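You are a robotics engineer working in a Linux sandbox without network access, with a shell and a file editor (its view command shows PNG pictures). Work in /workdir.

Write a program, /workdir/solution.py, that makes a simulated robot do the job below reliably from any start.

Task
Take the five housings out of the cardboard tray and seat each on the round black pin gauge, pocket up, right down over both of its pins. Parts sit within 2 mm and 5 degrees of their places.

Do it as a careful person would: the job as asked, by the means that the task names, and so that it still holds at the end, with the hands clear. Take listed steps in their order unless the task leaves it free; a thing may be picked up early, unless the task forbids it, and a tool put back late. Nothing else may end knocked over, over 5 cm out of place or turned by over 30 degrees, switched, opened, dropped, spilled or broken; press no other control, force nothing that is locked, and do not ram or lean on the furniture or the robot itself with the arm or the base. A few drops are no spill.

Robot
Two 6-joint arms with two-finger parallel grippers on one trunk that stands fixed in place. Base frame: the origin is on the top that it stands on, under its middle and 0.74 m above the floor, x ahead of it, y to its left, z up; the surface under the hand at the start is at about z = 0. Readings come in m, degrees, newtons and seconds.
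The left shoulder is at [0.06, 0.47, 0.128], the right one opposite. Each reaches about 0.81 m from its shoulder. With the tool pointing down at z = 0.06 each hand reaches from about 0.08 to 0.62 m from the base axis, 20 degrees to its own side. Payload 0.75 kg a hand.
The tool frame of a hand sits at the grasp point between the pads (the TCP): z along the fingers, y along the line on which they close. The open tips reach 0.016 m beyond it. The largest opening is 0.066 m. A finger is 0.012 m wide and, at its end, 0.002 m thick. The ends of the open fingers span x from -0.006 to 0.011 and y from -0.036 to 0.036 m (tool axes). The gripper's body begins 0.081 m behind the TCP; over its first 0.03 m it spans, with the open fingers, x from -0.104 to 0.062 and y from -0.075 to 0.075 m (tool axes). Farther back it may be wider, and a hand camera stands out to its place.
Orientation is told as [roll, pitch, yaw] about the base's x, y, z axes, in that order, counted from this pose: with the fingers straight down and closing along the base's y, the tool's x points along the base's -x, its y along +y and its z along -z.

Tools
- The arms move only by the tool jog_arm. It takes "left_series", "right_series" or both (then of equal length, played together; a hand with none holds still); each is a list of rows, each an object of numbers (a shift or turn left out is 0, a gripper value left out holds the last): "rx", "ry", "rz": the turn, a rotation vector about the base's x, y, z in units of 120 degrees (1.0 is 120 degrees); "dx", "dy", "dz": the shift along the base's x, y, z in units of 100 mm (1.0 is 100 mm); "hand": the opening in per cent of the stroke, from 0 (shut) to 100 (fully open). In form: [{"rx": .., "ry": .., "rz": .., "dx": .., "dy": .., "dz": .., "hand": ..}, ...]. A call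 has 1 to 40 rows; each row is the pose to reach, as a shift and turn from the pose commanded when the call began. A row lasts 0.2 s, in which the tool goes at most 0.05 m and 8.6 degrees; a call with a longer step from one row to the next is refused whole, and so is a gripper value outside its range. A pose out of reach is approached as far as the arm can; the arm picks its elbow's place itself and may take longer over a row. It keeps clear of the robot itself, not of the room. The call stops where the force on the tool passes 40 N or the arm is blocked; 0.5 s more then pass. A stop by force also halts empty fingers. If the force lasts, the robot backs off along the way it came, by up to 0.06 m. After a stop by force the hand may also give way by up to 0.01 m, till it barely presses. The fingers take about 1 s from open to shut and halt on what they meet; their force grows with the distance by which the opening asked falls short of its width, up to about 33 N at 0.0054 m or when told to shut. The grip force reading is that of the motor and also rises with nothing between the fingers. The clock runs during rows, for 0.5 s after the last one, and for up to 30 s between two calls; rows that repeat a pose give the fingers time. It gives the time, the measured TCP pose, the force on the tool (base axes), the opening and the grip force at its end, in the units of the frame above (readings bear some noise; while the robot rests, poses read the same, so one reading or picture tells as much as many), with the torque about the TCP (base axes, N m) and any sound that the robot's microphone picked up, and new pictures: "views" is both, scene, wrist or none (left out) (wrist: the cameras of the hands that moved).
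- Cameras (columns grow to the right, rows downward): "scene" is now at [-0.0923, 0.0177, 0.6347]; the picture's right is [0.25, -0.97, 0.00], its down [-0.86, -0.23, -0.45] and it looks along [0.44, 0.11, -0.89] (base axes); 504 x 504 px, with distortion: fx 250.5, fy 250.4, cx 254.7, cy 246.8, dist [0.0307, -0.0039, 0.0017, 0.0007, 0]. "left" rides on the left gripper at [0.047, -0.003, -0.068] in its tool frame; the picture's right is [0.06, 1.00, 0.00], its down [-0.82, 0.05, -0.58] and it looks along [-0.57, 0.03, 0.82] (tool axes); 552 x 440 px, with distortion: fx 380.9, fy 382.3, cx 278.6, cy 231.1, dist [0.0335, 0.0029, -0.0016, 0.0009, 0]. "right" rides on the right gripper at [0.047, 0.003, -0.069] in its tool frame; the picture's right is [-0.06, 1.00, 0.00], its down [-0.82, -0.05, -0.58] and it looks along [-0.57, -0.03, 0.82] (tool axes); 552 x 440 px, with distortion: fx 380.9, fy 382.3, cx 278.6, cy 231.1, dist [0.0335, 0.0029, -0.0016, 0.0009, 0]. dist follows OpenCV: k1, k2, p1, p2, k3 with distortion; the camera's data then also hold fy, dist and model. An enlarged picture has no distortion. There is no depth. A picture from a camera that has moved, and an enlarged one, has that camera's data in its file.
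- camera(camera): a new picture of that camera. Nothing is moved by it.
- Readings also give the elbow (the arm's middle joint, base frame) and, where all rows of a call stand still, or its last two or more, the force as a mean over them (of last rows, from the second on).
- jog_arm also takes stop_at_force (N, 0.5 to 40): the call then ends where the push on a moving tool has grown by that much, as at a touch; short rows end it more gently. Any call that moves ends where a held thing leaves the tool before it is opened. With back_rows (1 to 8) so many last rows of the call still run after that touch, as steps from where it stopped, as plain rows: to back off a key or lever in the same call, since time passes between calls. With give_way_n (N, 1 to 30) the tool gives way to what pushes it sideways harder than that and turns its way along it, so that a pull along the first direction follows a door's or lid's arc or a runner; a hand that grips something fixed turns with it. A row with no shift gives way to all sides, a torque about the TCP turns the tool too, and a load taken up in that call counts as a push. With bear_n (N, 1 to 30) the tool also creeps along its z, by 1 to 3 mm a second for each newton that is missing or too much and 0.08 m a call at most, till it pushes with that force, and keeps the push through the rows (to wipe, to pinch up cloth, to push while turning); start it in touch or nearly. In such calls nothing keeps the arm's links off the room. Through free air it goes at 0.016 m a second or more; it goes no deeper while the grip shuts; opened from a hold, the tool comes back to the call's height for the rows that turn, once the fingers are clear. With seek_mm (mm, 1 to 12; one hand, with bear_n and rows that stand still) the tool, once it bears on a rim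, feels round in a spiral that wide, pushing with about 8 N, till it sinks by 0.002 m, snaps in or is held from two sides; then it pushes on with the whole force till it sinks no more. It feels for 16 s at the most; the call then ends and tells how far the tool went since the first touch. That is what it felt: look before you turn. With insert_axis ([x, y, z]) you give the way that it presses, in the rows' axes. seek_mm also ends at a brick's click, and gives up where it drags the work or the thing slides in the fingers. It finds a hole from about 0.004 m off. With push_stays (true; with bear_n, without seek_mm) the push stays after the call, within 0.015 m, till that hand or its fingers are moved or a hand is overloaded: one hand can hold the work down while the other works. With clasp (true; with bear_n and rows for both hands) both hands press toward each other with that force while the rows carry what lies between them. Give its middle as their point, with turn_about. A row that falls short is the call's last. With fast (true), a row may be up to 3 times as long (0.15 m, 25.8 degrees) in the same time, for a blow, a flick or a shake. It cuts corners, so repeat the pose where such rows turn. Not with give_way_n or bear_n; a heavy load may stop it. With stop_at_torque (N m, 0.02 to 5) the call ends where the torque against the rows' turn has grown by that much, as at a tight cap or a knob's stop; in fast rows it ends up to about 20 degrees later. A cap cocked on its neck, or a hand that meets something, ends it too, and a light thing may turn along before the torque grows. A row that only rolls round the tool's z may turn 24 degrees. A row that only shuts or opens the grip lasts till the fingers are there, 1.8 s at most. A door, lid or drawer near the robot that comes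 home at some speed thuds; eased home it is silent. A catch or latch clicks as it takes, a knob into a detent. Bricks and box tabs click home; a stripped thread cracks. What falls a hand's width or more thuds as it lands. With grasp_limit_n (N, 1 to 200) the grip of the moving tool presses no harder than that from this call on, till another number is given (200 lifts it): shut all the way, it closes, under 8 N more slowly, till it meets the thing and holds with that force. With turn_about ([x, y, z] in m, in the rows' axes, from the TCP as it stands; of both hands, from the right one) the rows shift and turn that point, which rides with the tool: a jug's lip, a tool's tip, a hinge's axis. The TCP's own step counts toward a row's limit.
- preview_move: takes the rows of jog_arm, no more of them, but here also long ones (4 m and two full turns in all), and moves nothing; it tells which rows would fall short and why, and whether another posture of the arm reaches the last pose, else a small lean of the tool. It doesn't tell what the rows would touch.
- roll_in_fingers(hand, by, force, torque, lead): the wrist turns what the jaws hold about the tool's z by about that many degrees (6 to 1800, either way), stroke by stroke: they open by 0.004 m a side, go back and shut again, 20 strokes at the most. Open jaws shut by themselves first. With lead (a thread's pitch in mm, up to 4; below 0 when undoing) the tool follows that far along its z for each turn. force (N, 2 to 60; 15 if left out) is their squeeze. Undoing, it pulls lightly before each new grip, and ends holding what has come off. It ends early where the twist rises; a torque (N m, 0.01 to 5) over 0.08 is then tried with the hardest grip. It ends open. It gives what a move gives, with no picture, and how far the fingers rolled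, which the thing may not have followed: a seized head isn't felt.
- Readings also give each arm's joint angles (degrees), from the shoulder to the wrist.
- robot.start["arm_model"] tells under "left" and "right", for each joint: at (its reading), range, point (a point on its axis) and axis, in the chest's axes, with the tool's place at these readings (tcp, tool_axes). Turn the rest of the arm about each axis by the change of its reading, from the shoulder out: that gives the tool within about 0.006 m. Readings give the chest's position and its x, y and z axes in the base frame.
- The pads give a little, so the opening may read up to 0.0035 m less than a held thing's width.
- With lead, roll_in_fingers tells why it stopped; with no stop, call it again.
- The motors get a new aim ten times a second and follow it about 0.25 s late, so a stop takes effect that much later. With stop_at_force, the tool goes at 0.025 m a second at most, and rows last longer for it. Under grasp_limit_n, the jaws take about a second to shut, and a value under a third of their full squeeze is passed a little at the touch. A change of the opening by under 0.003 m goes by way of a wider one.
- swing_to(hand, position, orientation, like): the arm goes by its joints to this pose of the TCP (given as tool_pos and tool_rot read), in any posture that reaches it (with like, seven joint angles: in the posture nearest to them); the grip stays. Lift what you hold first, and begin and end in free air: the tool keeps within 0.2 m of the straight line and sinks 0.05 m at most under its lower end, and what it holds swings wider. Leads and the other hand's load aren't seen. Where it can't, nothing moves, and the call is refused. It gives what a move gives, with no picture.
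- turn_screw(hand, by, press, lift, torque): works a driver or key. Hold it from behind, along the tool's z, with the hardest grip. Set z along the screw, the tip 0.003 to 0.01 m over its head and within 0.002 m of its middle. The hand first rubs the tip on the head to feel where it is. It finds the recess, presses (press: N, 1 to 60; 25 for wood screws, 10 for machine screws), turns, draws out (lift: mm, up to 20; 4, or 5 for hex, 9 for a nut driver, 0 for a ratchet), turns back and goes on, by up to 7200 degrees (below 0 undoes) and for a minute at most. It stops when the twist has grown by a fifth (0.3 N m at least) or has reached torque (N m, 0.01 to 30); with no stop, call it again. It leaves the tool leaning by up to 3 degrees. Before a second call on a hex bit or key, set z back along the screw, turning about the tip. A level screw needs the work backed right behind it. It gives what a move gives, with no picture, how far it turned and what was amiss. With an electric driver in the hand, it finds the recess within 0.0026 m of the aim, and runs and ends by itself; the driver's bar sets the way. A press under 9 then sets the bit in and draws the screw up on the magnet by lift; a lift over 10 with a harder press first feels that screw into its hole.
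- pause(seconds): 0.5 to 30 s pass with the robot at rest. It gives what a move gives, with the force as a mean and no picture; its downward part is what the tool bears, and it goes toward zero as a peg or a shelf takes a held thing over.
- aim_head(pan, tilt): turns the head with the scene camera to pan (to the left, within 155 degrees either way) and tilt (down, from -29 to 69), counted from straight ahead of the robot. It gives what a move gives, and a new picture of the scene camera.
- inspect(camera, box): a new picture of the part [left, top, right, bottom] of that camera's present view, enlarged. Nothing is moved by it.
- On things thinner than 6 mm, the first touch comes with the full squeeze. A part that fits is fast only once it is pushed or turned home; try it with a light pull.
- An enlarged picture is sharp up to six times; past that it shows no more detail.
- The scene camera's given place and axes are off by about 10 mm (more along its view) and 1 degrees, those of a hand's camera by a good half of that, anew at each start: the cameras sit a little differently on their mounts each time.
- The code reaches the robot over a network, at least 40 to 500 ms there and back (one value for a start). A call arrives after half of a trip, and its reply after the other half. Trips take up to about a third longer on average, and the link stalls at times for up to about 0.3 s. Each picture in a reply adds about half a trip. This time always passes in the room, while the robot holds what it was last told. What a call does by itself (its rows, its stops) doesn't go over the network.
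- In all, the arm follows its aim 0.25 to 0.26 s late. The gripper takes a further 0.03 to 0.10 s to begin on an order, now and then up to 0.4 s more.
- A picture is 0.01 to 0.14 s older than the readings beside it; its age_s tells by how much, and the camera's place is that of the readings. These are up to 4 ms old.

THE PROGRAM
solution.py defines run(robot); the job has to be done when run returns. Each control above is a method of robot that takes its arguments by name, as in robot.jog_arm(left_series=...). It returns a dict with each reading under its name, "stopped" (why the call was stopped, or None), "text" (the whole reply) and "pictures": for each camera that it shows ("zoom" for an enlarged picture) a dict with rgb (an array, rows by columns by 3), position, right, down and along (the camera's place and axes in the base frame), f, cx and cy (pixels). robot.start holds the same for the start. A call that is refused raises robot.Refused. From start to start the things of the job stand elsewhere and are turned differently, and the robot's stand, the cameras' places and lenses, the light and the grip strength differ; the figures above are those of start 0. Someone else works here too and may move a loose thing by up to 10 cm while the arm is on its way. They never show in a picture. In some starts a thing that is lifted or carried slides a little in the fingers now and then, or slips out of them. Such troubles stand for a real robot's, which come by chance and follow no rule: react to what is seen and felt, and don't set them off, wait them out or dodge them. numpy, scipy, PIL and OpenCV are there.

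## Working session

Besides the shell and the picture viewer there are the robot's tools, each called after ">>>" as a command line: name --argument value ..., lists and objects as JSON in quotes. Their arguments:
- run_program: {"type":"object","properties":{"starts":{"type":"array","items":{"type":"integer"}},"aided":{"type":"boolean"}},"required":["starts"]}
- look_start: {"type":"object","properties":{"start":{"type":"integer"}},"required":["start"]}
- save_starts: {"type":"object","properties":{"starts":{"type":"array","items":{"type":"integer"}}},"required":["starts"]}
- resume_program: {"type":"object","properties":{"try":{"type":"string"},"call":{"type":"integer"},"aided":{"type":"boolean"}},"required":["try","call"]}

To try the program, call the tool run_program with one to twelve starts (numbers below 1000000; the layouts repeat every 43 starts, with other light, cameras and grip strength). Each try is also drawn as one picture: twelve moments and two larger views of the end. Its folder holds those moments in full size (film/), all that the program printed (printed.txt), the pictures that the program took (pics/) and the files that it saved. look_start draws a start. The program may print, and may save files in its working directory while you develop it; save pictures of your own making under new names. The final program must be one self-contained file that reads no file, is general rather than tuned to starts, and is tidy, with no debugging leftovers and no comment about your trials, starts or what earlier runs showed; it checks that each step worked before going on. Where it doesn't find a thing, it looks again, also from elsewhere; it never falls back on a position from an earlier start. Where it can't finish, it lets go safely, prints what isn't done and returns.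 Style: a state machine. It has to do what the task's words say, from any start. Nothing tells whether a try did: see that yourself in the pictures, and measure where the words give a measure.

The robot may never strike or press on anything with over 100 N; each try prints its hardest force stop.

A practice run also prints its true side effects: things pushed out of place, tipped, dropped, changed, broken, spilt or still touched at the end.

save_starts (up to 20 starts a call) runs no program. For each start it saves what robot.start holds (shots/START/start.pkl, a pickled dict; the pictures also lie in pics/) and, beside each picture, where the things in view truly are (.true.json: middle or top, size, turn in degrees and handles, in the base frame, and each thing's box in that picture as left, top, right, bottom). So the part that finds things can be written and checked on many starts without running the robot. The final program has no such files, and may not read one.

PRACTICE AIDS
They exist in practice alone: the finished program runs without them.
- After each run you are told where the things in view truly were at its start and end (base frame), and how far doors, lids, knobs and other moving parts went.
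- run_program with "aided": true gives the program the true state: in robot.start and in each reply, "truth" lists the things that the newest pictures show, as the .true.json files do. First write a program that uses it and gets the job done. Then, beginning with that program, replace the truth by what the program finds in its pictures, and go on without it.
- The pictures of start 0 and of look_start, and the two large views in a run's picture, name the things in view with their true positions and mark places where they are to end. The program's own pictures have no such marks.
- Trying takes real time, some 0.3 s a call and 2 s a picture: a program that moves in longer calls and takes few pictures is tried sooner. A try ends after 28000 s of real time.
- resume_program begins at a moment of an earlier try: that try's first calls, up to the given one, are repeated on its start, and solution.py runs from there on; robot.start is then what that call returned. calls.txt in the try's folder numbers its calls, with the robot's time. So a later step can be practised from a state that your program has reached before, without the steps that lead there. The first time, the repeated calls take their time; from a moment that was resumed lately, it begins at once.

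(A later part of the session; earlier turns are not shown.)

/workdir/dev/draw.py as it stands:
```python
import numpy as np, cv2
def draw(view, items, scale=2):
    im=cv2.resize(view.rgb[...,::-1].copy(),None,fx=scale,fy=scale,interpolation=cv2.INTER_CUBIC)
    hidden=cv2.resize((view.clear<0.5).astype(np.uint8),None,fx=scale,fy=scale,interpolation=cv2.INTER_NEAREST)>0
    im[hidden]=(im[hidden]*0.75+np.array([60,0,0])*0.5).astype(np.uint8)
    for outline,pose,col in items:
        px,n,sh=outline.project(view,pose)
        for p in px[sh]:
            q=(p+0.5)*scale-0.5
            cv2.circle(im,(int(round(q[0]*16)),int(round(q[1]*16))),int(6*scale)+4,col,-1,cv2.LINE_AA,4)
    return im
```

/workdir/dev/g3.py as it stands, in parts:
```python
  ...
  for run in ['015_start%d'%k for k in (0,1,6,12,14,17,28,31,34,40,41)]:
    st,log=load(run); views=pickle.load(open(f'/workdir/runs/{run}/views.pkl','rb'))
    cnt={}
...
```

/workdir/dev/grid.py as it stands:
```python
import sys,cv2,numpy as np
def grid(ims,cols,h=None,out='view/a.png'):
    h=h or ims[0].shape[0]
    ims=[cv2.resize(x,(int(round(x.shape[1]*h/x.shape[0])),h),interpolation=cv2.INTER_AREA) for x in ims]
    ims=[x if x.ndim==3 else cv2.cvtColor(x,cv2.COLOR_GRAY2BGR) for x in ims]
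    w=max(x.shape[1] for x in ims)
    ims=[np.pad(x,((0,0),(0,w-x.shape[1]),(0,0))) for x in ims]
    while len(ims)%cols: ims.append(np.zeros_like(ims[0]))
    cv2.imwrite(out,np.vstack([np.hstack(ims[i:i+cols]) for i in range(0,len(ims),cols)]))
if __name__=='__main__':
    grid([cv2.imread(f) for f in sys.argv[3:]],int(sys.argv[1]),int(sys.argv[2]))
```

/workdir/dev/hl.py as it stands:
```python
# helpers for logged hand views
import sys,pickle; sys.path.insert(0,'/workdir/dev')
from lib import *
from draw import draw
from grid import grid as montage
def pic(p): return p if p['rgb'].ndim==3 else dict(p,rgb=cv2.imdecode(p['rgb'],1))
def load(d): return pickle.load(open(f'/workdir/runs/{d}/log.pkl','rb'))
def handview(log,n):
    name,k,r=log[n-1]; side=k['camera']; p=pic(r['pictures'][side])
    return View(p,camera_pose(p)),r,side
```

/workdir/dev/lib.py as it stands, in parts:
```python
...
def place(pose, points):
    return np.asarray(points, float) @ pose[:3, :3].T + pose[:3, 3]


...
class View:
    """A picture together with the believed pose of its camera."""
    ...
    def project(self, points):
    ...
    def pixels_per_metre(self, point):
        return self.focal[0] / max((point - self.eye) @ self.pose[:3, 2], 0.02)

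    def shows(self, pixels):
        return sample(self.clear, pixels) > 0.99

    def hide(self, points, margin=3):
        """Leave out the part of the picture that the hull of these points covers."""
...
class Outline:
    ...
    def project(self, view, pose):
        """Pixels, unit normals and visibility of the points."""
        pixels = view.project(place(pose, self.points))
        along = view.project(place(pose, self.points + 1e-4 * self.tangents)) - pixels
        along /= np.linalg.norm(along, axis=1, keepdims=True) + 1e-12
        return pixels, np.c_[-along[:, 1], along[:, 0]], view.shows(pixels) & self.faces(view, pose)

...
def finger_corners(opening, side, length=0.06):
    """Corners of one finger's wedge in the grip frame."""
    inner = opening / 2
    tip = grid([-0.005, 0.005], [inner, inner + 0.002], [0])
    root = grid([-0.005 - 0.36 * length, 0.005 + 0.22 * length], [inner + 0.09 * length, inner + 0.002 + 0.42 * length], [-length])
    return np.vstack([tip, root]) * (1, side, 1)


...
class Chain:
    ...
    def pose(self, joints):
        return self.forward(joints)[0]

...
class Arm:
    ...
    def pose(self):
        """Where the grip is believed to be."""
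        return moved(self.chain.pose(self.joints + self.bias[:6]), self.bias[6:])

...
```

View /workdir/view/a.png

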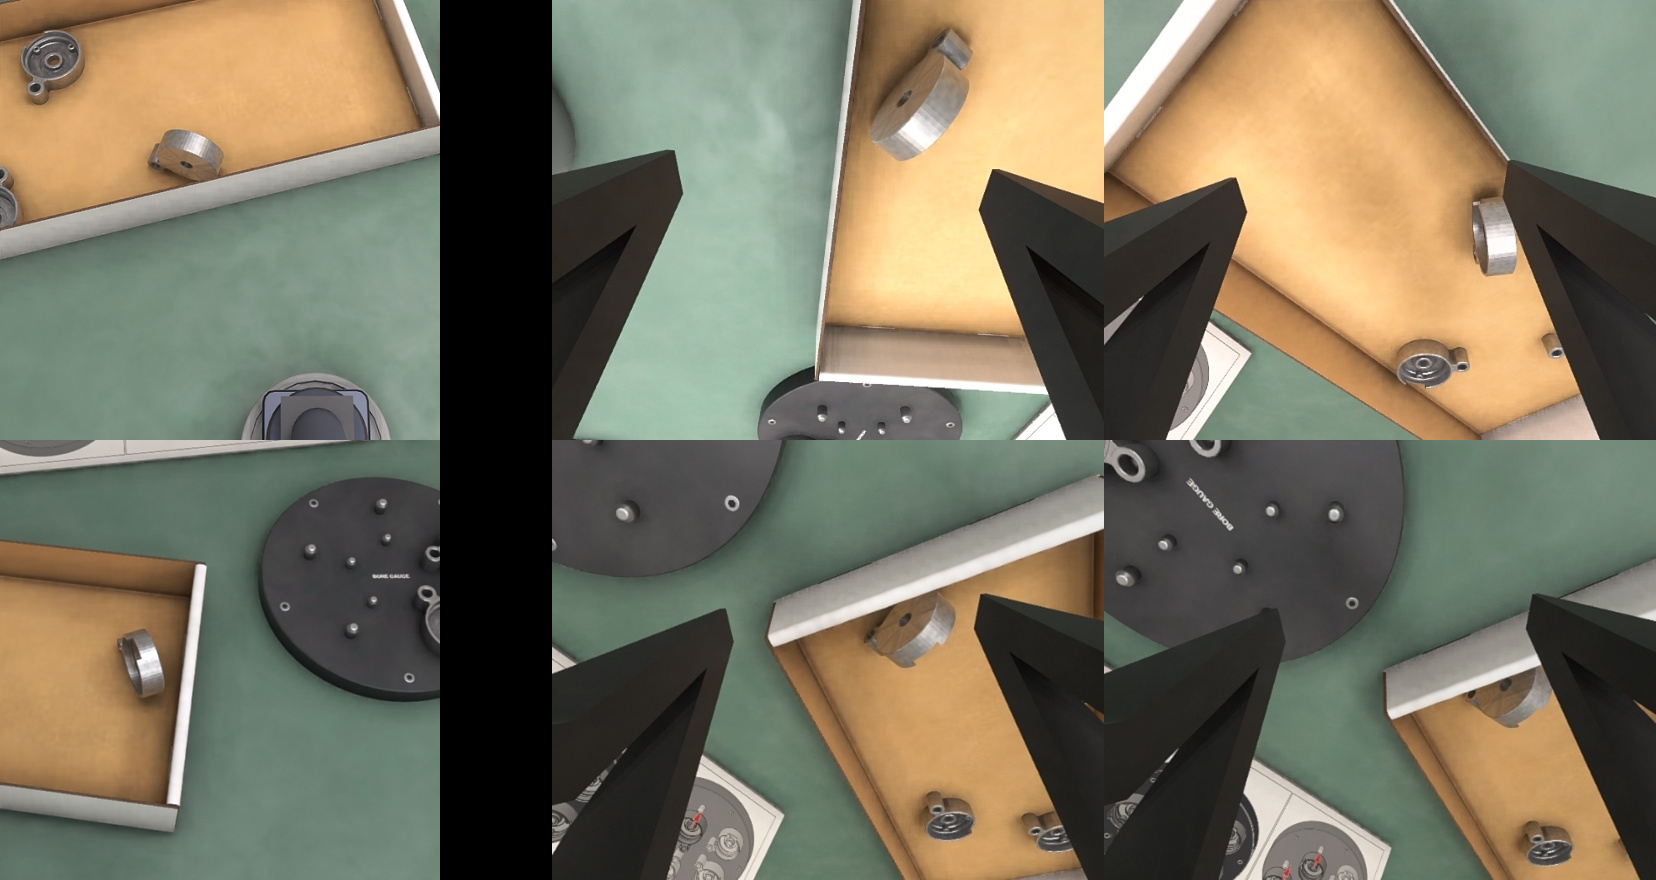

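```bash
cd /workdir/dev
python3 - <<'EOF'
from hl import *
ims=[]
for run,n0,pt in (('017_start53',210,(0.227,0.101,0.024)),('017_start65',280,(0.254,-0.038,0.025))):
    st,log=load(run); views=pickle.load(open(f'/workdir/runs/{run}/views.pkl','rb')); got=[]
    for d in views:
        if d['n']<n0: continue
        p=pic(log[d['n']-1][2]['pictures'][d['side']]); v=View(p,d['pose']); u=v.project(pt); s=v.pixels_per_metre(np.array(pt))
        for side in (-1,1): v.hide(place(d['grip'],finger_corners(d['opening'],side)))
        if (np.array(pt)-v.eye)@v.pose[:3,2]>0.05 and v.shows(u[None])[0] and all(np.linalg.norm(v.eye-e)>0.04 for e in got) and len(got)<6:
            got.append(v.eye); h=int(0.05*s); im=np.pad(p['rgb'][...,::-1],((200,200),(200,200),(0,0)))[int(u[1])+200-h:int(u[1])+200+h,int(u[0])+200-h:int(u[0])+200+h]
            im=cv2.resize(im,(330,330),interpolation=cv2.INTER_CUBIC); cv2.putText(im,f"{run[-2:]} {d['n']}",(4,16),0,0.5,(0,0,255)); ims.append(im)
montage(ims,4,330,'/workdir/view/a.png')
EOF
```

```text
(no output)
```

View /workdir/view/a.png

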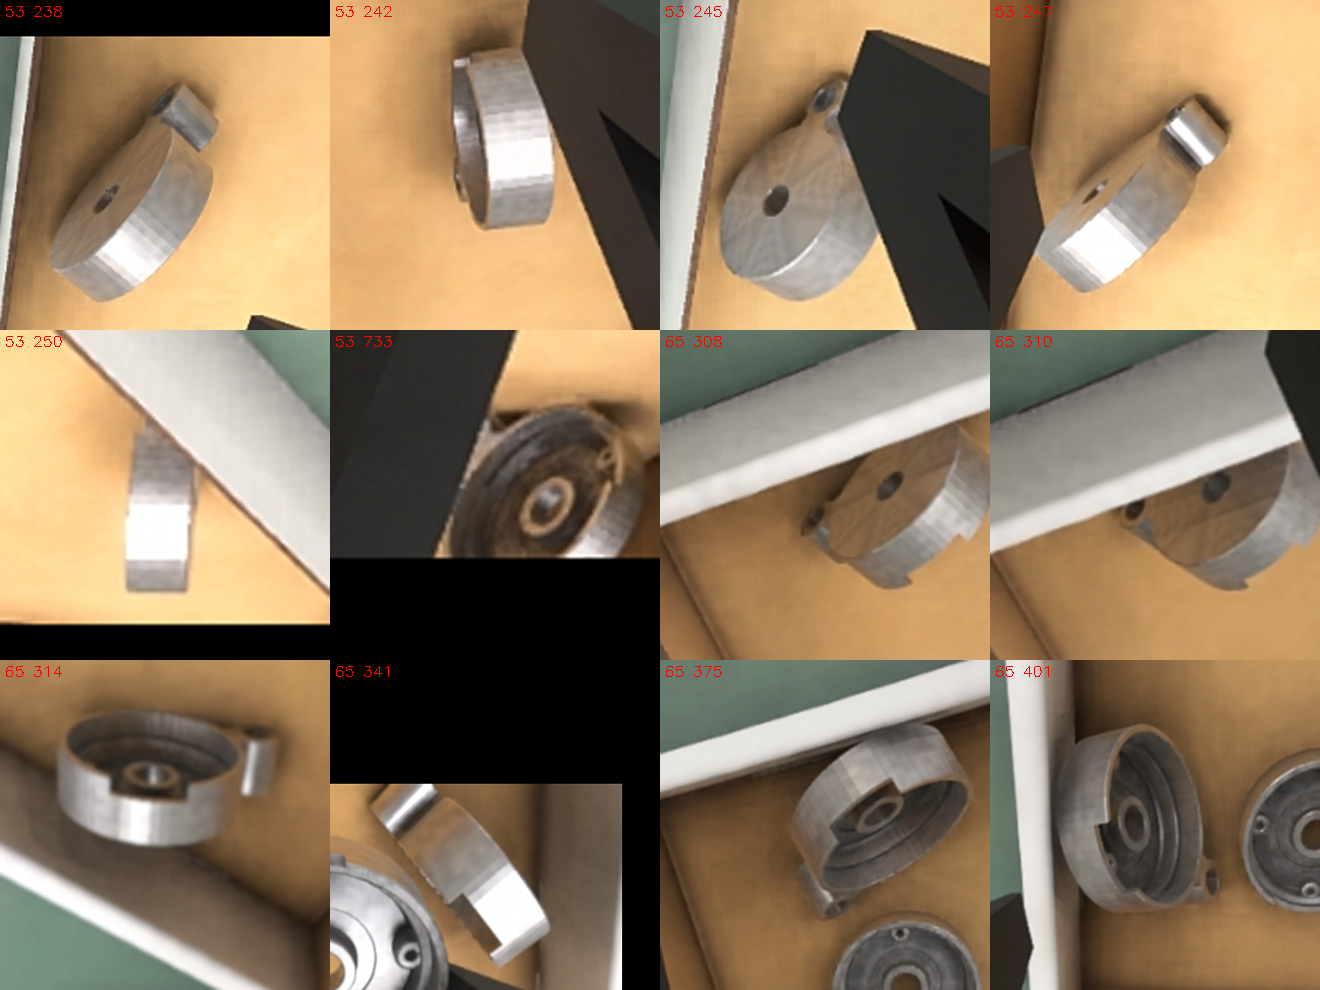

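```bash
cd /workdir && wc -l src/*.py && cat src/a_geometry.py src/b_vision.py
```

```text
  121 src/a_geometry.py
  487 src/b_vision.py
  243 src/c_arm.py
  152 src/d_bench.py
  115 src/e_plan.py
  431 src/f_job.py
 1549 total
"""Seat five housings on the pin gauge.

The head camera surveys the bench. A housing that the gauge's arm cannot take across its
diameter is first carried, pinched by its rim, to a free spot. Every grip and every seating
is guided by the hand camera, which measures the parts against models of their edges.
All lengths are in metres and all poses are 4 x 4 matrices.
"""
import itertools
from dataclasses import dataclass

import cv2
import numpy as np
from scipy import ndimage
from scipy.spatial.transform import Rotation

COUNT = 5
DEG = np.pi / 180

# Housing. Origin: on the bore's axis at the underside; x points to the ear.
BODY_RADIUS, POCKET_RADIUS, STEP_RADIUS = 0.0253, 0.02345, 0.0212
HOUSING_HEIGHT, STEP_HEIGHT = 0.017, 0.0093
EAR_OFFSET, EAR_RADIUS = 0.0338, 0.0071
NOTCH = (205, 266)
SCREW_HOLES = [(-0.01681, 0.00986, 0.0091), (-0.00653, -0.01819, 0.0091)]

# Gauge. Origin: the middle of the plate's top; x points to one of the stations.
PLATE_RADIUS, PLATE_HEIGHT = 0.1052, 0.0175
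STATION_RADIUS, SCREW_RADIUS = 0.06765, 0.0934
BORE_PIN_HEIGHT, EAR_PIN_HEIGHT = 0.0119, 0.009

# Tray. Origin: the middle of its underside; y runs along it.
TRAY_OUTER, TRAY_INNER = np.array([0.1013, 0.2297]), np.array([0.0994, 0.2174])
TRAY_HEIGHT, TRAY_FLOOR = 0.05, 0.003

# Gripper. The grip frame has the tool's axes and lies midway between the fingertips.
TIP_IN_TOOL = np.array([0.0036, 0.0, 0.016])
STROKE = 0.066
POINTING_DOWN = np.diag([-1.0, 1.0, -1.0, 1.0])


# ---------------------------------------------------------------- poses

def frame(position=(0, 0, 0), turn=(0, 0, 0)):
    """The pose with this position and rotation vector."""
    pose = np.eye(4)
    pose[:3, :3] = cv2.Rodrigues(np.asarray(turn, float))[0]
    pose[:3, 3] = position
    return pose


def level_frame(position, yaw):
    return frame(position, (0, 0, yaw))


def frame_from_axes(axes, position):
    left, _, right = np.linalg.svd(np.asarray(axes, float).T)
    pose = frame(position)
    pose[:3, :3] = left @ right
    return pose


def inverse(pose):
    return np.linalg.inv(pose)


def place(pose, points):
    return np.asarray(points, float) @ pose[:3, :3].T + pose[:3, 3]


def turn_of(pose):
    return Rotation.from_matrix(pose[:3, :3]).as_rotvec()


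def yaw_of(pose):
    return np.arctan2(pose[1, 0] - pose[0, 1], pose[0, 0] + pose[1, 1])


def tilt_of(pose):
    return np.arccos(np.clip(pose[2, 2], -1, 1))


def difference(goal, pose):
    """Shift and rotation vector, in the outer axes, that take pose to goal."""
    return np.r_[goal[:3, 3] - pose[:3, 3], turn_of(goal @ inverse(pose))]


def moved(pose, shift=(0, 0, 0), turn=(0, 0, 0)):
    """The pose shifted, and turned about its own origin, in the outer axes."""
    result = frame(turn=turn) @ pose
    result[:3, 3] = pose[:3, 3] + shift
    return result


def raised(pose, height):
    return moved(pose, (0, 0, height))


def wrap(angle):
    return (angle + np.pi) % (2 * np.pi) - np.pi


def spacing(first, second):
    """Horizontal distance between two poses."""
    return np.linalg.norm(first[:2, 3] - second[:2, 3])


def station(number):
    """A seated housing's pose in the gauge's frame."""
    return level_frame((0, 0, 0), number * 2 * np.pi / COUNT) @ level_frame((STATION_RADIUS, 0, 0), np.pi)


def span(reach, step):
    """Values a step apart about zero, within reach of it."""
    count = int(reach / step + 1e-6)
    return np.arange(-count, count + 1) * step


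def grid(*axes):
    return np.stack(np.meshgrid(*axes, indexing="ij"), -1).reshape(-1, len(axes))


# ---------------------------------------------------------------- pictures

def sample(image, pixels):
    """Bilinear samples of an image; zero outside it."""
    flat = np.clip(np.asarray(pixels, np.float32).reshape(-1, 2), -1e4, 1e4)
    count = len(flat)
    padded = np.pad(flat, ((0, -count % 1024), (0, 0))).reshape(-1, 1024, 2)
    values = cv2.remap(image, padded, None, cv2.INTER_LINEAR, borderMode=cv2.BORDER_CONSTANT)
    return values.reshape(-1, *image.shape[2:])[:count].reshape(np.shape(pixels)[:-1] + image.shape[2:])


def direction_field(image, blur, faint=0.02):
    """Edge directions as doubled-angle vectors, near unit length on any distinct edge."""
    smooth = np.log(cv2.GaussianBlur(image.astype(np.float32), (0, 0), blur) + 15)
    slope = cv2.Sobel(smooth, cv2.CV_32F, 1, 0) / 8 + 1j * cv2.Sobel(smooth, cv2.CV_32F, 0, 1) / 8
    doubled = (slope ** 2).sum(2)
    doubled /= np.abs(doubled) + faint ** 2
    return np.dstack([doubled.real, doubled.imag]).astype(np.float32)


def doubled_angles(normals):
    return np.c_[normals[:, 0] ** 2 - normals[:, 1] ** 2, 2 * normals[:, 0] * normals[:, 1]]


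def distinctness(strength):
    return np.clip((strength - 0.02) / 0.06, 0, 1)


def camera_pose(picture):
    return frame_from_axes([picture["right"], picture["down"], picture["along"]], picture["position"])


def peaks(score, reach, least):
    """Indices of the local maxima of an array, best first."""
    found = np.argwhere((score == ndimage.maximum_filter(score, reach)) & (score > least))
    return found[np.argsort(-score[tuple(found.T)])]


class View:
    """A picture together with the believed pose of its camera."""

    def __init__(self, picture, pose):
        self.rgb = picture["rgb"]
        self.pose = pose
        self.focal = np.array([picture["f"], picture.get("fy", picture["f"])], float)
        self.centre = np.array([picture["cx"], picture["cy"]], float)
        self.distortion = np.array(picture.get("dist", np.zeros(5)), float)
        self.size = np.array(self.rgb.shape[1::-1])
        self.smooth = cv2.GaussianBlur(self.rgb.astype(np.float32), (0, 0), 0.7)
        self.clear = np.zeros(self.rgb.shape[:2], np.float32)
        self.clear[3:-3, 3:-3] = 1
        self.field = direction_field(self.rgb, 1.0, min(0.03, 0.01 + 0.0002 * np.median(self.rgb)))

    @property
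    def eye(self):
        return self.pose[:3, 3]

    def project(self, points):
        local = (np.asarray(points, float) - self.eye) @ self.pose[:3, :3]
        x, y = np.moveaxis(np.clip(local[..., :2] / np.maximum(local[..., 2:], 1e-3), -2, 2), -1, 0)
        k1, k2, p1, p2, k3 = self.distortion
        r = x * x + y * y
        gain = 1 + r * (k1 + r * (k2 + r * k3))
        bent = [x * gain + 2 * p1 * x * y + p2 * (r + 2 * x * x), y * gain + p1 * (r + 2 * y * y) + 2 * p2 * x * y]
        return np.stack(bent, -1) * self.focal + self.centre

    def pixels_per_metre(self, point):
        return self.focal[0] / max((point - self.eye) @ self.pose[:3, 2], 0.02)

    def shows(self, pixels):
        return sample(self.clear, pixels) > 0.99

    def hide(self, points, margin=3):
        """Leave out the part of the picture that the hull of these points covers."""
        points = np.linspace(points[:, None], points[None], 40).reshape(-1, 3)
        local = place(inverse(self.pose), points)
        ahead = np.abs(local[:, :2]).max(1) < 1.5 * local[:, 2]
        if ahead.any():
            hull = cv2.convexHull(np.round(self.project(points[ahead])).astype(np.int32))
            cv2.fillConvexPoly(self.clear, hull, 0)
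            cv2.polylines(self.clear, [hull], True, 0, 2 * margin)

    def plan(self, low, high, height, step):
        """The level plane at this height seen from above: places, colours and what is in view."""
        xs, ys = (np.arange(a, b, step) for a, b in zip(low, high))
        points = grid(xs, ys, [height]).reshape(len(xs), len(ys), 3)
        shrink = self.pixels_per_metre(points[len(xs) // 2, len(ys) // 2]) * step
        image = cv2.GaussianBlur(self.rgb.astype(np.float32), (0, 0), max(0.3, 0.4 * shrink))
        pixels = self.project(points)
        return points, sample(image, pixels), self.shows(pixels)


# ---------------------------------------------------------------- edge models

def leeway(shift, height, tilt, turn):
    """How far a thing may be from an expected pose, in its own axes; the angles are in degrees."""
    return np.array([shift, shift, height, tilt * DEG, tilt * DEG, turn * DEG])


class Outline:
    """Points on a thing's edges, with tangents, and the names of the parts they lie on.

    sense is +1 where the picture is darker to the tangent's right, -1 where it is brighter,
    and 0 where it may be either.
    """

    def __init__(self, pieces, facing=None):
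        self.pieces, self.facing = pieces, facing
        self.points = np.vstack([piece[1] for piece in pieces])
        self.tangents = np.vstack([piece[2] for piece in pieces])
        self.parts = np.concatenate([[piece[0]] * len(piece[1]) for piece in pieces])
        self.sense = np.concatenate([np.broadcast_to(piece[3], len(piece[1])) for piece in pieces])

    def only(self, *parts):
        return Outline([piece for piece in self.pieces if piece[0] in parts], self.facing)

    def on(self, *parts):
        return np.isin(self.parts, parts)

    def piece(self, part, chosen, pose):
        """The chosen points, moved by a pose, as a piece of another outline."""
        return part, place(pose, self.points[chosen]), self.tangents[chosen] @ pose[:3, :3].T, self.sense[chosen]

    def faces(self, view, pose):
        """Which points the thing itself does not hide."""
        return self.facing(self, place(inverse(pose), view.eye)) if self.facing else np.ones(len(self.points), bool)

    def project(self, view, pose):
        """Pixels, unit normals and visibility of the points."""
        pixels = view.project(place(pose, self.points))
        along = view.project(place(pose, self.points + 1e-4 * self.tangents)) - pixels
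        along /= np.linalg.norm(along, axis=1, keepdims=True) + 1e-12
        return pixels, np.c_[-along[:, 1], along[:, 0]], view.shows(pixels) & self.faces(view, pose)

    def agreement(self, view, pose):
        """How well the picture's edges run along each point that shows, from -1 to 1."""
        pixels, normals, shown = self.project(view, pose)
        return (sample(view.field, pixels) * doubled_angles(normals)).sum(1)[shown]

    def quality(self, view, pose, least_share=0.3):
        """Mean agreement, lessened where less than this share of the points shows."""
        values = self.agreement(view, pose)
        return values.sum() / max(len(values), least_share * len(self.points))

    def slopes(self, view, pose, pixels, normals):
        """How the points move along their normals as the thing shifts and turns."""
        nudged = np.array([place(pose @ frame(nudge[:3], nudge[3:]), self.points) for nudge in np.eye(6) * 1e-5])
        return ((view.project(nudged) - pixels) * normals).sum(2).T * 1e5

    def edges_across(self, view, pixels, normals, reach):
        """The edges on each point's normal, in half pixels: their offsets and their strengths."""
        steps = np.arange(-reach - 1, reach + 1.1, 0.5)
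        profile = sample(view.smooth, pixels[:, None] + normals[:, None] * steps[:, None])
        slope = (profile[:, :-2] - profile[:, 2:]) / (profile.mean((1, 2), keepdims=True) + 20)
        strength = np.linalg.norm(slope, axis=2)
        before, top, after = strength[:, :-2], strength[:, 1:-1], strength[:, 2:]
        peak = (top > before) & (top >= after) & (slope[:, 1:-1].sum(2) * self.sense[:, None] >= 0)
        return steps[2:-2] + 0.25 * np.clip((before - after) / np.minimum(before - 2 * top + after, -1e-9), -1, 1), top * peak

    def slide(self, view, pose, reach):
        """The pose, shifted in its own plane by up to reach, at which the edges agree best."""
        pixels, normals, _ = self.project(view, pose)
        chosen = self.faces(view, pose)
        steps = span(reach, max(reach / 20, 1.2 / view.pixels_per_metre(pose[:3, 3])))
        shifts = grid(steps, steps, [0])
        moves = view.project(place(pose, shifts)) - view.project(pose[:3, 3])
        field = sample(view.field * view.clear[..., None], pixels[chosen] + moves[:, None])
        return pose @ frame(shifts[(field * doubled_angles(normals[chosen])).sum((1, 2)).argmax()])

    def explore(self, view, pose, slack):
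        """The best of many fits begun around a pose, as a single one may catch on a parallel edge."""
        pixels, normals, shown = self.project(view, pose)
        if not shown.any():
< truncated lines 322-333 >
...iffness)

        def read(table):
            columns = np.round(2 * (changes @ slopes.T + reach)).astype(int)
            return table[np.arange(len(table)), np.clip(columns, 0, 4 * reach)]

        for width in (0.35 * spread + 0.8, 0.9):
            hills = ndimage.gaussian_filter1d(edges, 2 * width, axis=1) * 5 * width
            pull = np.gradient(hills, 0.5, axis=1) * width ** 2
            for _ in range(10):
                changes += (2 * read(pull) @ slopes - 10 * changes @ stiffness) @ solver
        best = changes[(read(hills).mean(1) - 0.01 * ((changes / slack) ** 2).sum(1)).argmax()]
        return pose @ frame(best[:3], best[3:])

    def fit(self, view, pose, reaches, slack):
        """Refine a pose by the edges within each of these reaches, in pixels, in turn."""
        start, change, stiffness = pose, np.zeros(6), slack ** -2.0
        for reach in reaches:
            pixels, normals, shown = self.project(view, pose)
            offsets, strength = self.edges_across(view, pixels, normals, np.ceil(reach))
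            best = np.arange(len(pixels)), (np.sqrt(strength) * np.exp(-(offsets / reach) ** 2)).argmax(1)
            gaps, weight = offsets[best], shown * distinctness(strength[best]) / max(1.0, reach / 2) ** 2
            slopes, step = self.slopes(view, pose, pixels, normals), np.zeros(6)
            for scale in reach * np.array([0.6, 0.4, 0.25, 0.2, 0.2]):
                trust = weight / (1 + ((gaps - slopes @ step) / scale) ** 2)
                normal = slopes.T @ (slopes * trust[:, None]) + np.diag(stiffness)
                step = np.linalg.solve(normal, slopes.T @ (gaps * trust) - stiffness * change)
            change = change + step
            pose = start @ frame(change[:3], change[3:])
        return pose


def arc(part, centre, radius, count, gaps=(), sense=0):
    degrees = (np.arange(count) + 0.5) * 360 / count
    for low, high in gaps:
        degrees = degrees[(degrees - low) % 360 > high - low]
    cos, sin, zero = np.cos(degrees * DEG), np.sin(degrees * DEG), 0 * degrees
    return part, np.asarray(centre) + radius * np.c_[cos, sin, zero], np.c_[-sin, cos, zero], sense


def line(part, start, end, count, sense=0):
    start, end = np.array(start), np.array(end)
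    tangent = (end - start) / np.linalg.norm(end - start)
    return part, np.linspace(start, end, count), np.tile(tangent, (count, 1)), sense


def outward_facing(outline, eye):
    """Cosine between the line of sight and each point's level outward normal."""
    sight = eye - outline.points
    outward = np.cross(outline.tangents, (0, 0, 1))
    return (sight * outward).sum(1) / np.linalg.norm(sight, axis=1)


def housing_facing(outline, eye):
    points, sight = outline.points, eye - outline.points

    def radius_at(height):
        crossing = points + sight * ((height - points[:, 2]) / sight[:, 2])[:, None]
        return np.hypot(crossing[:, 0], crossing[:, 1])

    shown = ~outline.on("step", "floor", "boss", "hole") | (radius_at(HOUSING_HEIGHT) < POCKET_RADIUS - 0.0008)
    shown &= ~outline.on("foot") | (outward_facing(outline, eye) > 0.12)
    return shown & ~(outline.on("floor") & (radius_at(0.0082) < 0.0085))


def gauge_facing(outline, eye):
    facing = outward_facing(outline, eye)
    return np.select([outline.on("foot"), outline.on("edge")], [facing > 0.1, facing < -0.05], True)


def tray_facing(outline, eye):
    return ~outline.on("foot") | (outward_facing(outline, eye) > 0.1)


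def housing_outline():
    top, ear = (0, 0, HOUSING_HEIGHT), (EAR_OFFSET, 0, HOUSING_HEIGHT + 0.0001)
    return Outline([
        arc("rim", top, BODY_RADIUS, 110, [NOTCH, (-16, 16)]),
        arc("pocket", top, POCKET_RADIUS, 100, [NOTCH], sense=-1),
        arc("foot", (0, 0, 0.0003), BODY_RADIUS, 70, [(-35, 35)]),
        arc("step", (0, 0, STEP_HEIGHT), STEP_RADIUS, 50, [(139, 160), (240, 261)]),
        arc("floor", (0, 0, 0.00278), 0.01257, 40),
        arc("boss", (0, 0, 0.00822), 0.00778, 36),
        arc("boss", (0, 0, 0.00822), 0.00517, 36),
        arc("ear", ear, EAR_RADIUS, 40, [(130, 230)]),
        arc("ear", ear, 0.00431, 30),
        *(arc("hole", hole, 0.00123, 12, sense=-1) for hole in SCREW_HOLES),
    ], housing_facing)


def gauge_marks():
    """Middles of the bright spots: bore pin tops, ear pin tops and screw heads."""
    rings = [(STATION_RADIUS, BORE_PIN_HEIGHT, 0), (STATION_RADIUS - EAR_OFFSET, EAR_PIN_HEIGHT, 0), (SCREW_RADIUS, 0.001, 0.5)]
    return np.array([[place(level_frame((0, 0, 0), (k + phase) * 2 * np.pi / COUNT), (radius, 0, height))
                      for k in range(COUNT)] for radius, height, phase in rings])


def gauge_outline():
    pieces = [arc("edge", (0, 0, -0.0006), PLATE_RADIUS, 120), arc("foot", (0, 0, -PLATE_HEIGHT), PLATE_RADIUS, 120)]
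    for bore_pin, ear_pin, screw in zip(*GAUGE_MARKS):
        pieces += [arc("pin", bore_pin, 0.0029, 16, sense=1), arc("pin", ear_pin, 0.0023, 14, sense=1),
                   arc("screw", screw, 0.00405, 28, sense=1)]
    return Outline(pieces, gauge_facing)


def tray_outline():
    corners = TRAY_OUTER * [(1, -1), (1, 1), (-1, 1), (-1, -1)]
    pieces = []
    for start, end, top in zip(corners, np.roll(corners, -1, 0), (0.0495, 0.0455) * 2):
        start, end = start + 0.04 * (end - start), end + 0.04 * (start - end)
        count = int(np.linalg.norm(end - start) / 0.008)
        pieces += [line("rim", (*start, top), (*end, top), count), line("foot", (*start, 0), (*end, 0), count)]
    return Outline(pieces, tray_facing)


def finger_outline(opening):
    """The fingers' silhouette as the hand camera sees it, in the grip frame."""
    inner = opening / 2 - 0.00013
    top, top_way = np.array([0.005, inner + 0.00135, 0]), np.array([0.199, 0.434, -1])
    low, low_way = np.array([-0.00494, inner, 0]), np.array([-0.358, 0.097, -1])
    sides = [(top + 0.024 * top_way, top + 0.003 * top_way, 16), ((0.003, inner, 0), (-0.003, inner, 0), 10),
             (low + 0.003 * low_way, low + 0.04 * low_way, 18)]
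    return Outline([line("finger", np.multiply(start, (1, side, 1)), np.multiply(end, (1, side, 1)), count, -side)
                    for side in (-1, 1) for start, end, count in sides])


def finger_corners(opening, side, length=0.06):
    """Corners of one finger's wedge in the grip frame."""
    inner = opening / 2
    tip = grid([-0.005, 0.005], [inner, inner + 0.002], [0])
    root = grid([-0.005 - 0.36 * length, 0.005 + 0.22 * length], [inner + 0.09 * length, inner + 0.002 + 0.42 * length], [-length])
    return np.vstack([tip, root]) * (1, side, 1)


GAUGE_MARKS = gauge_marks()
HOUSING, GAUGE, TRAY = housing_outline(), gauge_outline(), tray_outline()
RINGS, HEADING_MARKS = HOUSING.only("rim", "pocket", "foot", "step", "floor", "boss"), HOUSING.only("ear", "hole")
PINS = GAUGE.only("pin", "screw")
BODY_HULL = np.vstack([arc("", (0, 0, z), BODY_RADIUS, 24)[1] for z in (0, HOUSING_HEIGHT)])
EAR_HULL = np.vstack([arc("", (x, 0, z), EAR_RADIUS, 12)[1] for z in (0, HOUSING_HEIGHT) for x in (0.024, EAR_OFFSET)])


def hide_housing(view, pose):
    view.hide(place(pose, BODY_HULL))
    view.hide(place(pose, EAR_HULL))


# ---------------------------------------------------------------- finding things

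GOOD_FIT = 0.5


def find_fingers(view, grip, opening):
    """The grip frame's pose, searched near where it is expected, and the fit's quality."""
    outline = finger_outline(opening)
    _, normals, _ = outline.project(view, grip)
    across = 3 * normals * outline.sense[:, None]
    brightness = np.log(view.smooth.max(2) + 10)
    shift = np.zeros(3)
    for steps in (span(0.021, 0.0015), span(0.0015, 0.0005)):
        shifts = shift + grid(steps, steps, steps)
        pixels = view.project(place(grip, outline.points + shifts[:, None]))
        contrast = sample(brightness, pixels - across) - sample(brightness, pixels + across)
        shift = shifts[np.clip(contrast, -0.5, 0.5).mean(1).argmax()]
    pose = outline.fit(view, grip @ frame(shift), (4, 3, 2, 2), leeway(0.01, 0.01, 0.23, 0.23))
    return pose, outline.quality(view, pose)


def ring_scores(field, radii):
    """At each pixel, how well circles of these radii about it follow the picture's edges."""
    half = int(max(radii)) + 3
    down, right = np.mgrid[-half:half + 1, -half:half + 1]
    weight = sum(np.exp(-((np.hypot(down, right) - radius) / 0.8) ** 2) for radius in radii)
    doubled = np.exp(2j * np.arctan2(down, right)) * weight / weight.sum()
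    return sum(cv2.filter2D(field[..., k], -1, kernel.astype(np.float32), borderType=cv2.BORDER_CONSTANT)
               for k, kernel in enumerate((doubled.real, doubled.imag)))


def find_rims(view, low, high, floor, scales, step, least):
    """Level poses, best first, at which a housing's rim may lie."""
    points, image, seen = view.plan(low, high, floor + HOUSING_HEIGHT, step)
    field = direction_field(image, 0.8, 0.03) * ndimage.binary_erosion(seen, iterations=2)[..., None]
    scores = np.stack([ring_scores(field, np.array([BODY_RADIUS, POCKET_RADIUS]) * scale / step) for scale in scales])
    reach = int(0.006 / step) | 1
    return [frame(view.eye + (points[row, column] - view.eye) / scales[k] - (0, 0, HOUSING_HEIGHT))
            for k, row, column in peaks(scores, (3, reach, reach), least)]


@dataclass
class Sighting:
    pose: np.ndarray
    quality: float


def best_of(*sightings):
    return max(sightings, key=lambda seen: seen.quality)


def heading_score(view, pose):
    """How much the ear and the screw holes speak for this heading, or against it; 0 if hidden."""
    return (HEADING_MARKS.agreement(view, pose) - 0.3).sum() / len(HEADING_MARKS.points)


def measure_housing(view, pose, slack):
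    """Fit a housing that is within this leeway of a pose."""
    pose = RINGS.explore(view, RINGS.slide(view, pose, slack[0]), slack)
    if RINGS.quality(view, pose) > 0.3:
        turned = [pose @ level_frame((0, 0, 0), yaw) for yaw in sorted(span(slack[5], 2 * DEG), key=abs)]
        pose = HOUSING.fit(view, max(turned, key=lambda option: heading_score(view, option)), (2.5, 2, 1.5, 1.5), slack)
    return Sighting(pose, HOUSING.quality(view, pose, 0.45) + min(heading_score(view, pose), 0))


def find_housings(view, low, high, floor, scales, slack, tries=14):
    """The housings in a region of the picture, best first."""
    found = []
    for rim in find_rims(view, low, high, floor, scales, 0.001, 0.2)[:tries]:
        if not any(seen.quality > 0.7 and spacing(seen.pose, rim) < 0.035 for seen in found):
            found.append(measure_housing(view, rim, slack))
    return distinct(found)


def distinct(sightings):
    """The good sightings, best first, one for each place."""
    kept = []
    for seen in sorted(sightings, key=lambda seen: -seen.quality):
        if seen.quality > GOOD_FIT and all(spacing(seen.pose, other.pose) > 0.035 for other in kept):
            kept.append(seen)
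    return kept


def find_discs(view, low, high):
    """Places, best first, of dark discs of the gauge's size."""
    step = 0.003
    points, image, seen = view.plan(low, high, PLATE_HEIGHT, step)
    field = direction_field(image, 1.0, 0.04) * seen[..., None]
    rings = np.max([ring_scores(field, [PLATE_RADIUS * scale / step]) for scale in (0.95, 0.975, 1, 1.025, 1.05)], 0)
    brightness = np.log(image.mean(2) + 10)
    dark = cv2.blur(brightness, (45, 45)) < np.median(brightness[seen])
    return [points[row, column] for row, column in peaks(rings * dark, 31, 0.3)]


def spot_image(view, point):
    """Small spots that are brighter than their surroundings, as the pin tops and screws are."""
    size = int(0.012 * view.pixels_per_metre(point)) | 1
    brightness = np.log(view.smooth.min(2) + 15)
    kernel = cv2.getStructuringElement(cv2.MORPH_ELLIPSE, (size, size))
    return np.clip(cv2.morphologyEx(brightness, cv2.MORPH_TOPHAT, kernel) - 0.15, 0, 0.4) * view.clear


def find_gauge(view, pose, shift, turn):
    """The gauge, searched by its pins and screws within this shift and turn of a pose."""
    marks = GAUGE_MARKS.reshape(-1, 3)
    spots = spot_image(view, pose[:3, 3])
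    scale = view.pixels_per_metre(pose[:3, 3])
    sight = pose[:3, 3] - view.eye
    sight /= np.linalg.norm(sight)
    step = 0.003
    blurred = np.sqrt(cv2.GaussianBlur(spots, (0, 0), 0.8 * step * scale))
    shifts = grid(span(shift, step), span(shift, step), [0])
    depth = np.linalg.norm(pose[:3, 3] - view.eye)
    options = []
    for yaw, stretch in grid(span(turn, 2 * DEG), span(0.12, 0.03)):
        turned = moved(pose, sight * depth * stretch, (0, 0, yaw))
        scores = sample(blurred, view.project(place(turned, marks) + shifts[:, None])).sum(1)
        options.append((scores.max(), moved(turned, shifts[scores.argmax()])))
    options.sort(key=lambda option: -option[0])
    reaches = np.geomspace(max(2.0, 0.004 * scale), 1.5, 7)
    fits = [GAUGE.fit(view, option, reaches, leeway(0.02, 0.02, 6, 6)) for _, option in options[:4]]
    return best_of(*(Sighting(fit, PINS.quality(view, fit, 0.17)) for fit in fits))


def measure_gauge(view, pose, stations, slack):
    """Fit the gauge, within this leeway of a pose, together with the housings on these stations."""
    clear, pieces = view.clear.copy(), []
    for seat in sorted(map(station, stations), key=lambda seat: spacing(pose @ seat, view.pose)):
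        pieces.append(HOUSING.piece("mark", HOUSING.project(view, pose @ seat)[2], seat))
        hide_housing(view, pose @ seat)
    shown, marks = GAUGE.project(view, pose)[2], GAUGE.on("pin", "screw")
    whole = Outline(pieces + [GAUGE.piece("mark", shown & marks, np.eye(4)), GAUGE.piece("plate", shown & ~marks, np.eye(4))])
    view.clear = clear
    pose = whole.fit(view, whole.explore(view, whole.slide(view, pose, slack[0]), slack), (2.5, 2, 1.5, 1.5), slack)
    values = whole.only("mark").agreement(view, pose)
    return Sighting(pose, values.sum() / max(len(values), 100))


def find_tray(view, low, high):
    """The tray, found by its brown inside."""
    points, image, seen = view.plan(low, high, TRAY_HEIGHT, 0.003)
    warmth = np.log(image[..., 0] + 10) - np.log(image[..., 2] + 10)
    warmth = cv2.GaussianBlur(warmth, (0, 0), 1.0) * seen
    usual, warmest = np.percentile(warmth[seen], [60, 98.5])
    labels, count = ndimage.label(ndimage.binary_opening(warmth > usual + 0.6 * (warmest - usual)))
    if not count:
        return None
    inside = points[labels == np.bincount(labels[labels > 0]).argmax()][:, :2]
    centre, sides, degrees = cv2.minAreaRect(inside.astype(np.float32))
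    rough = level_frame((*centre, 0), (degrees + 90 * (sides[0] > sides[1])) * DEG)
    options = [rough @ frame((x, y, 0)) for x, y in grid(span(0.012, 0.004), span(0.036, 0.004))]
    options.sort(key=lambda option: -TRAY.quality(view, option))
    fits = [TRAY.fit(view, option, (3, 2, 2, 1.5), leeway(0.02, 0.0005, 0.17, 6)) for option in options[:3]]
    return best_of(*(Sighting(pose, TRAY.quality(view, pose)) for pose in fits))
```

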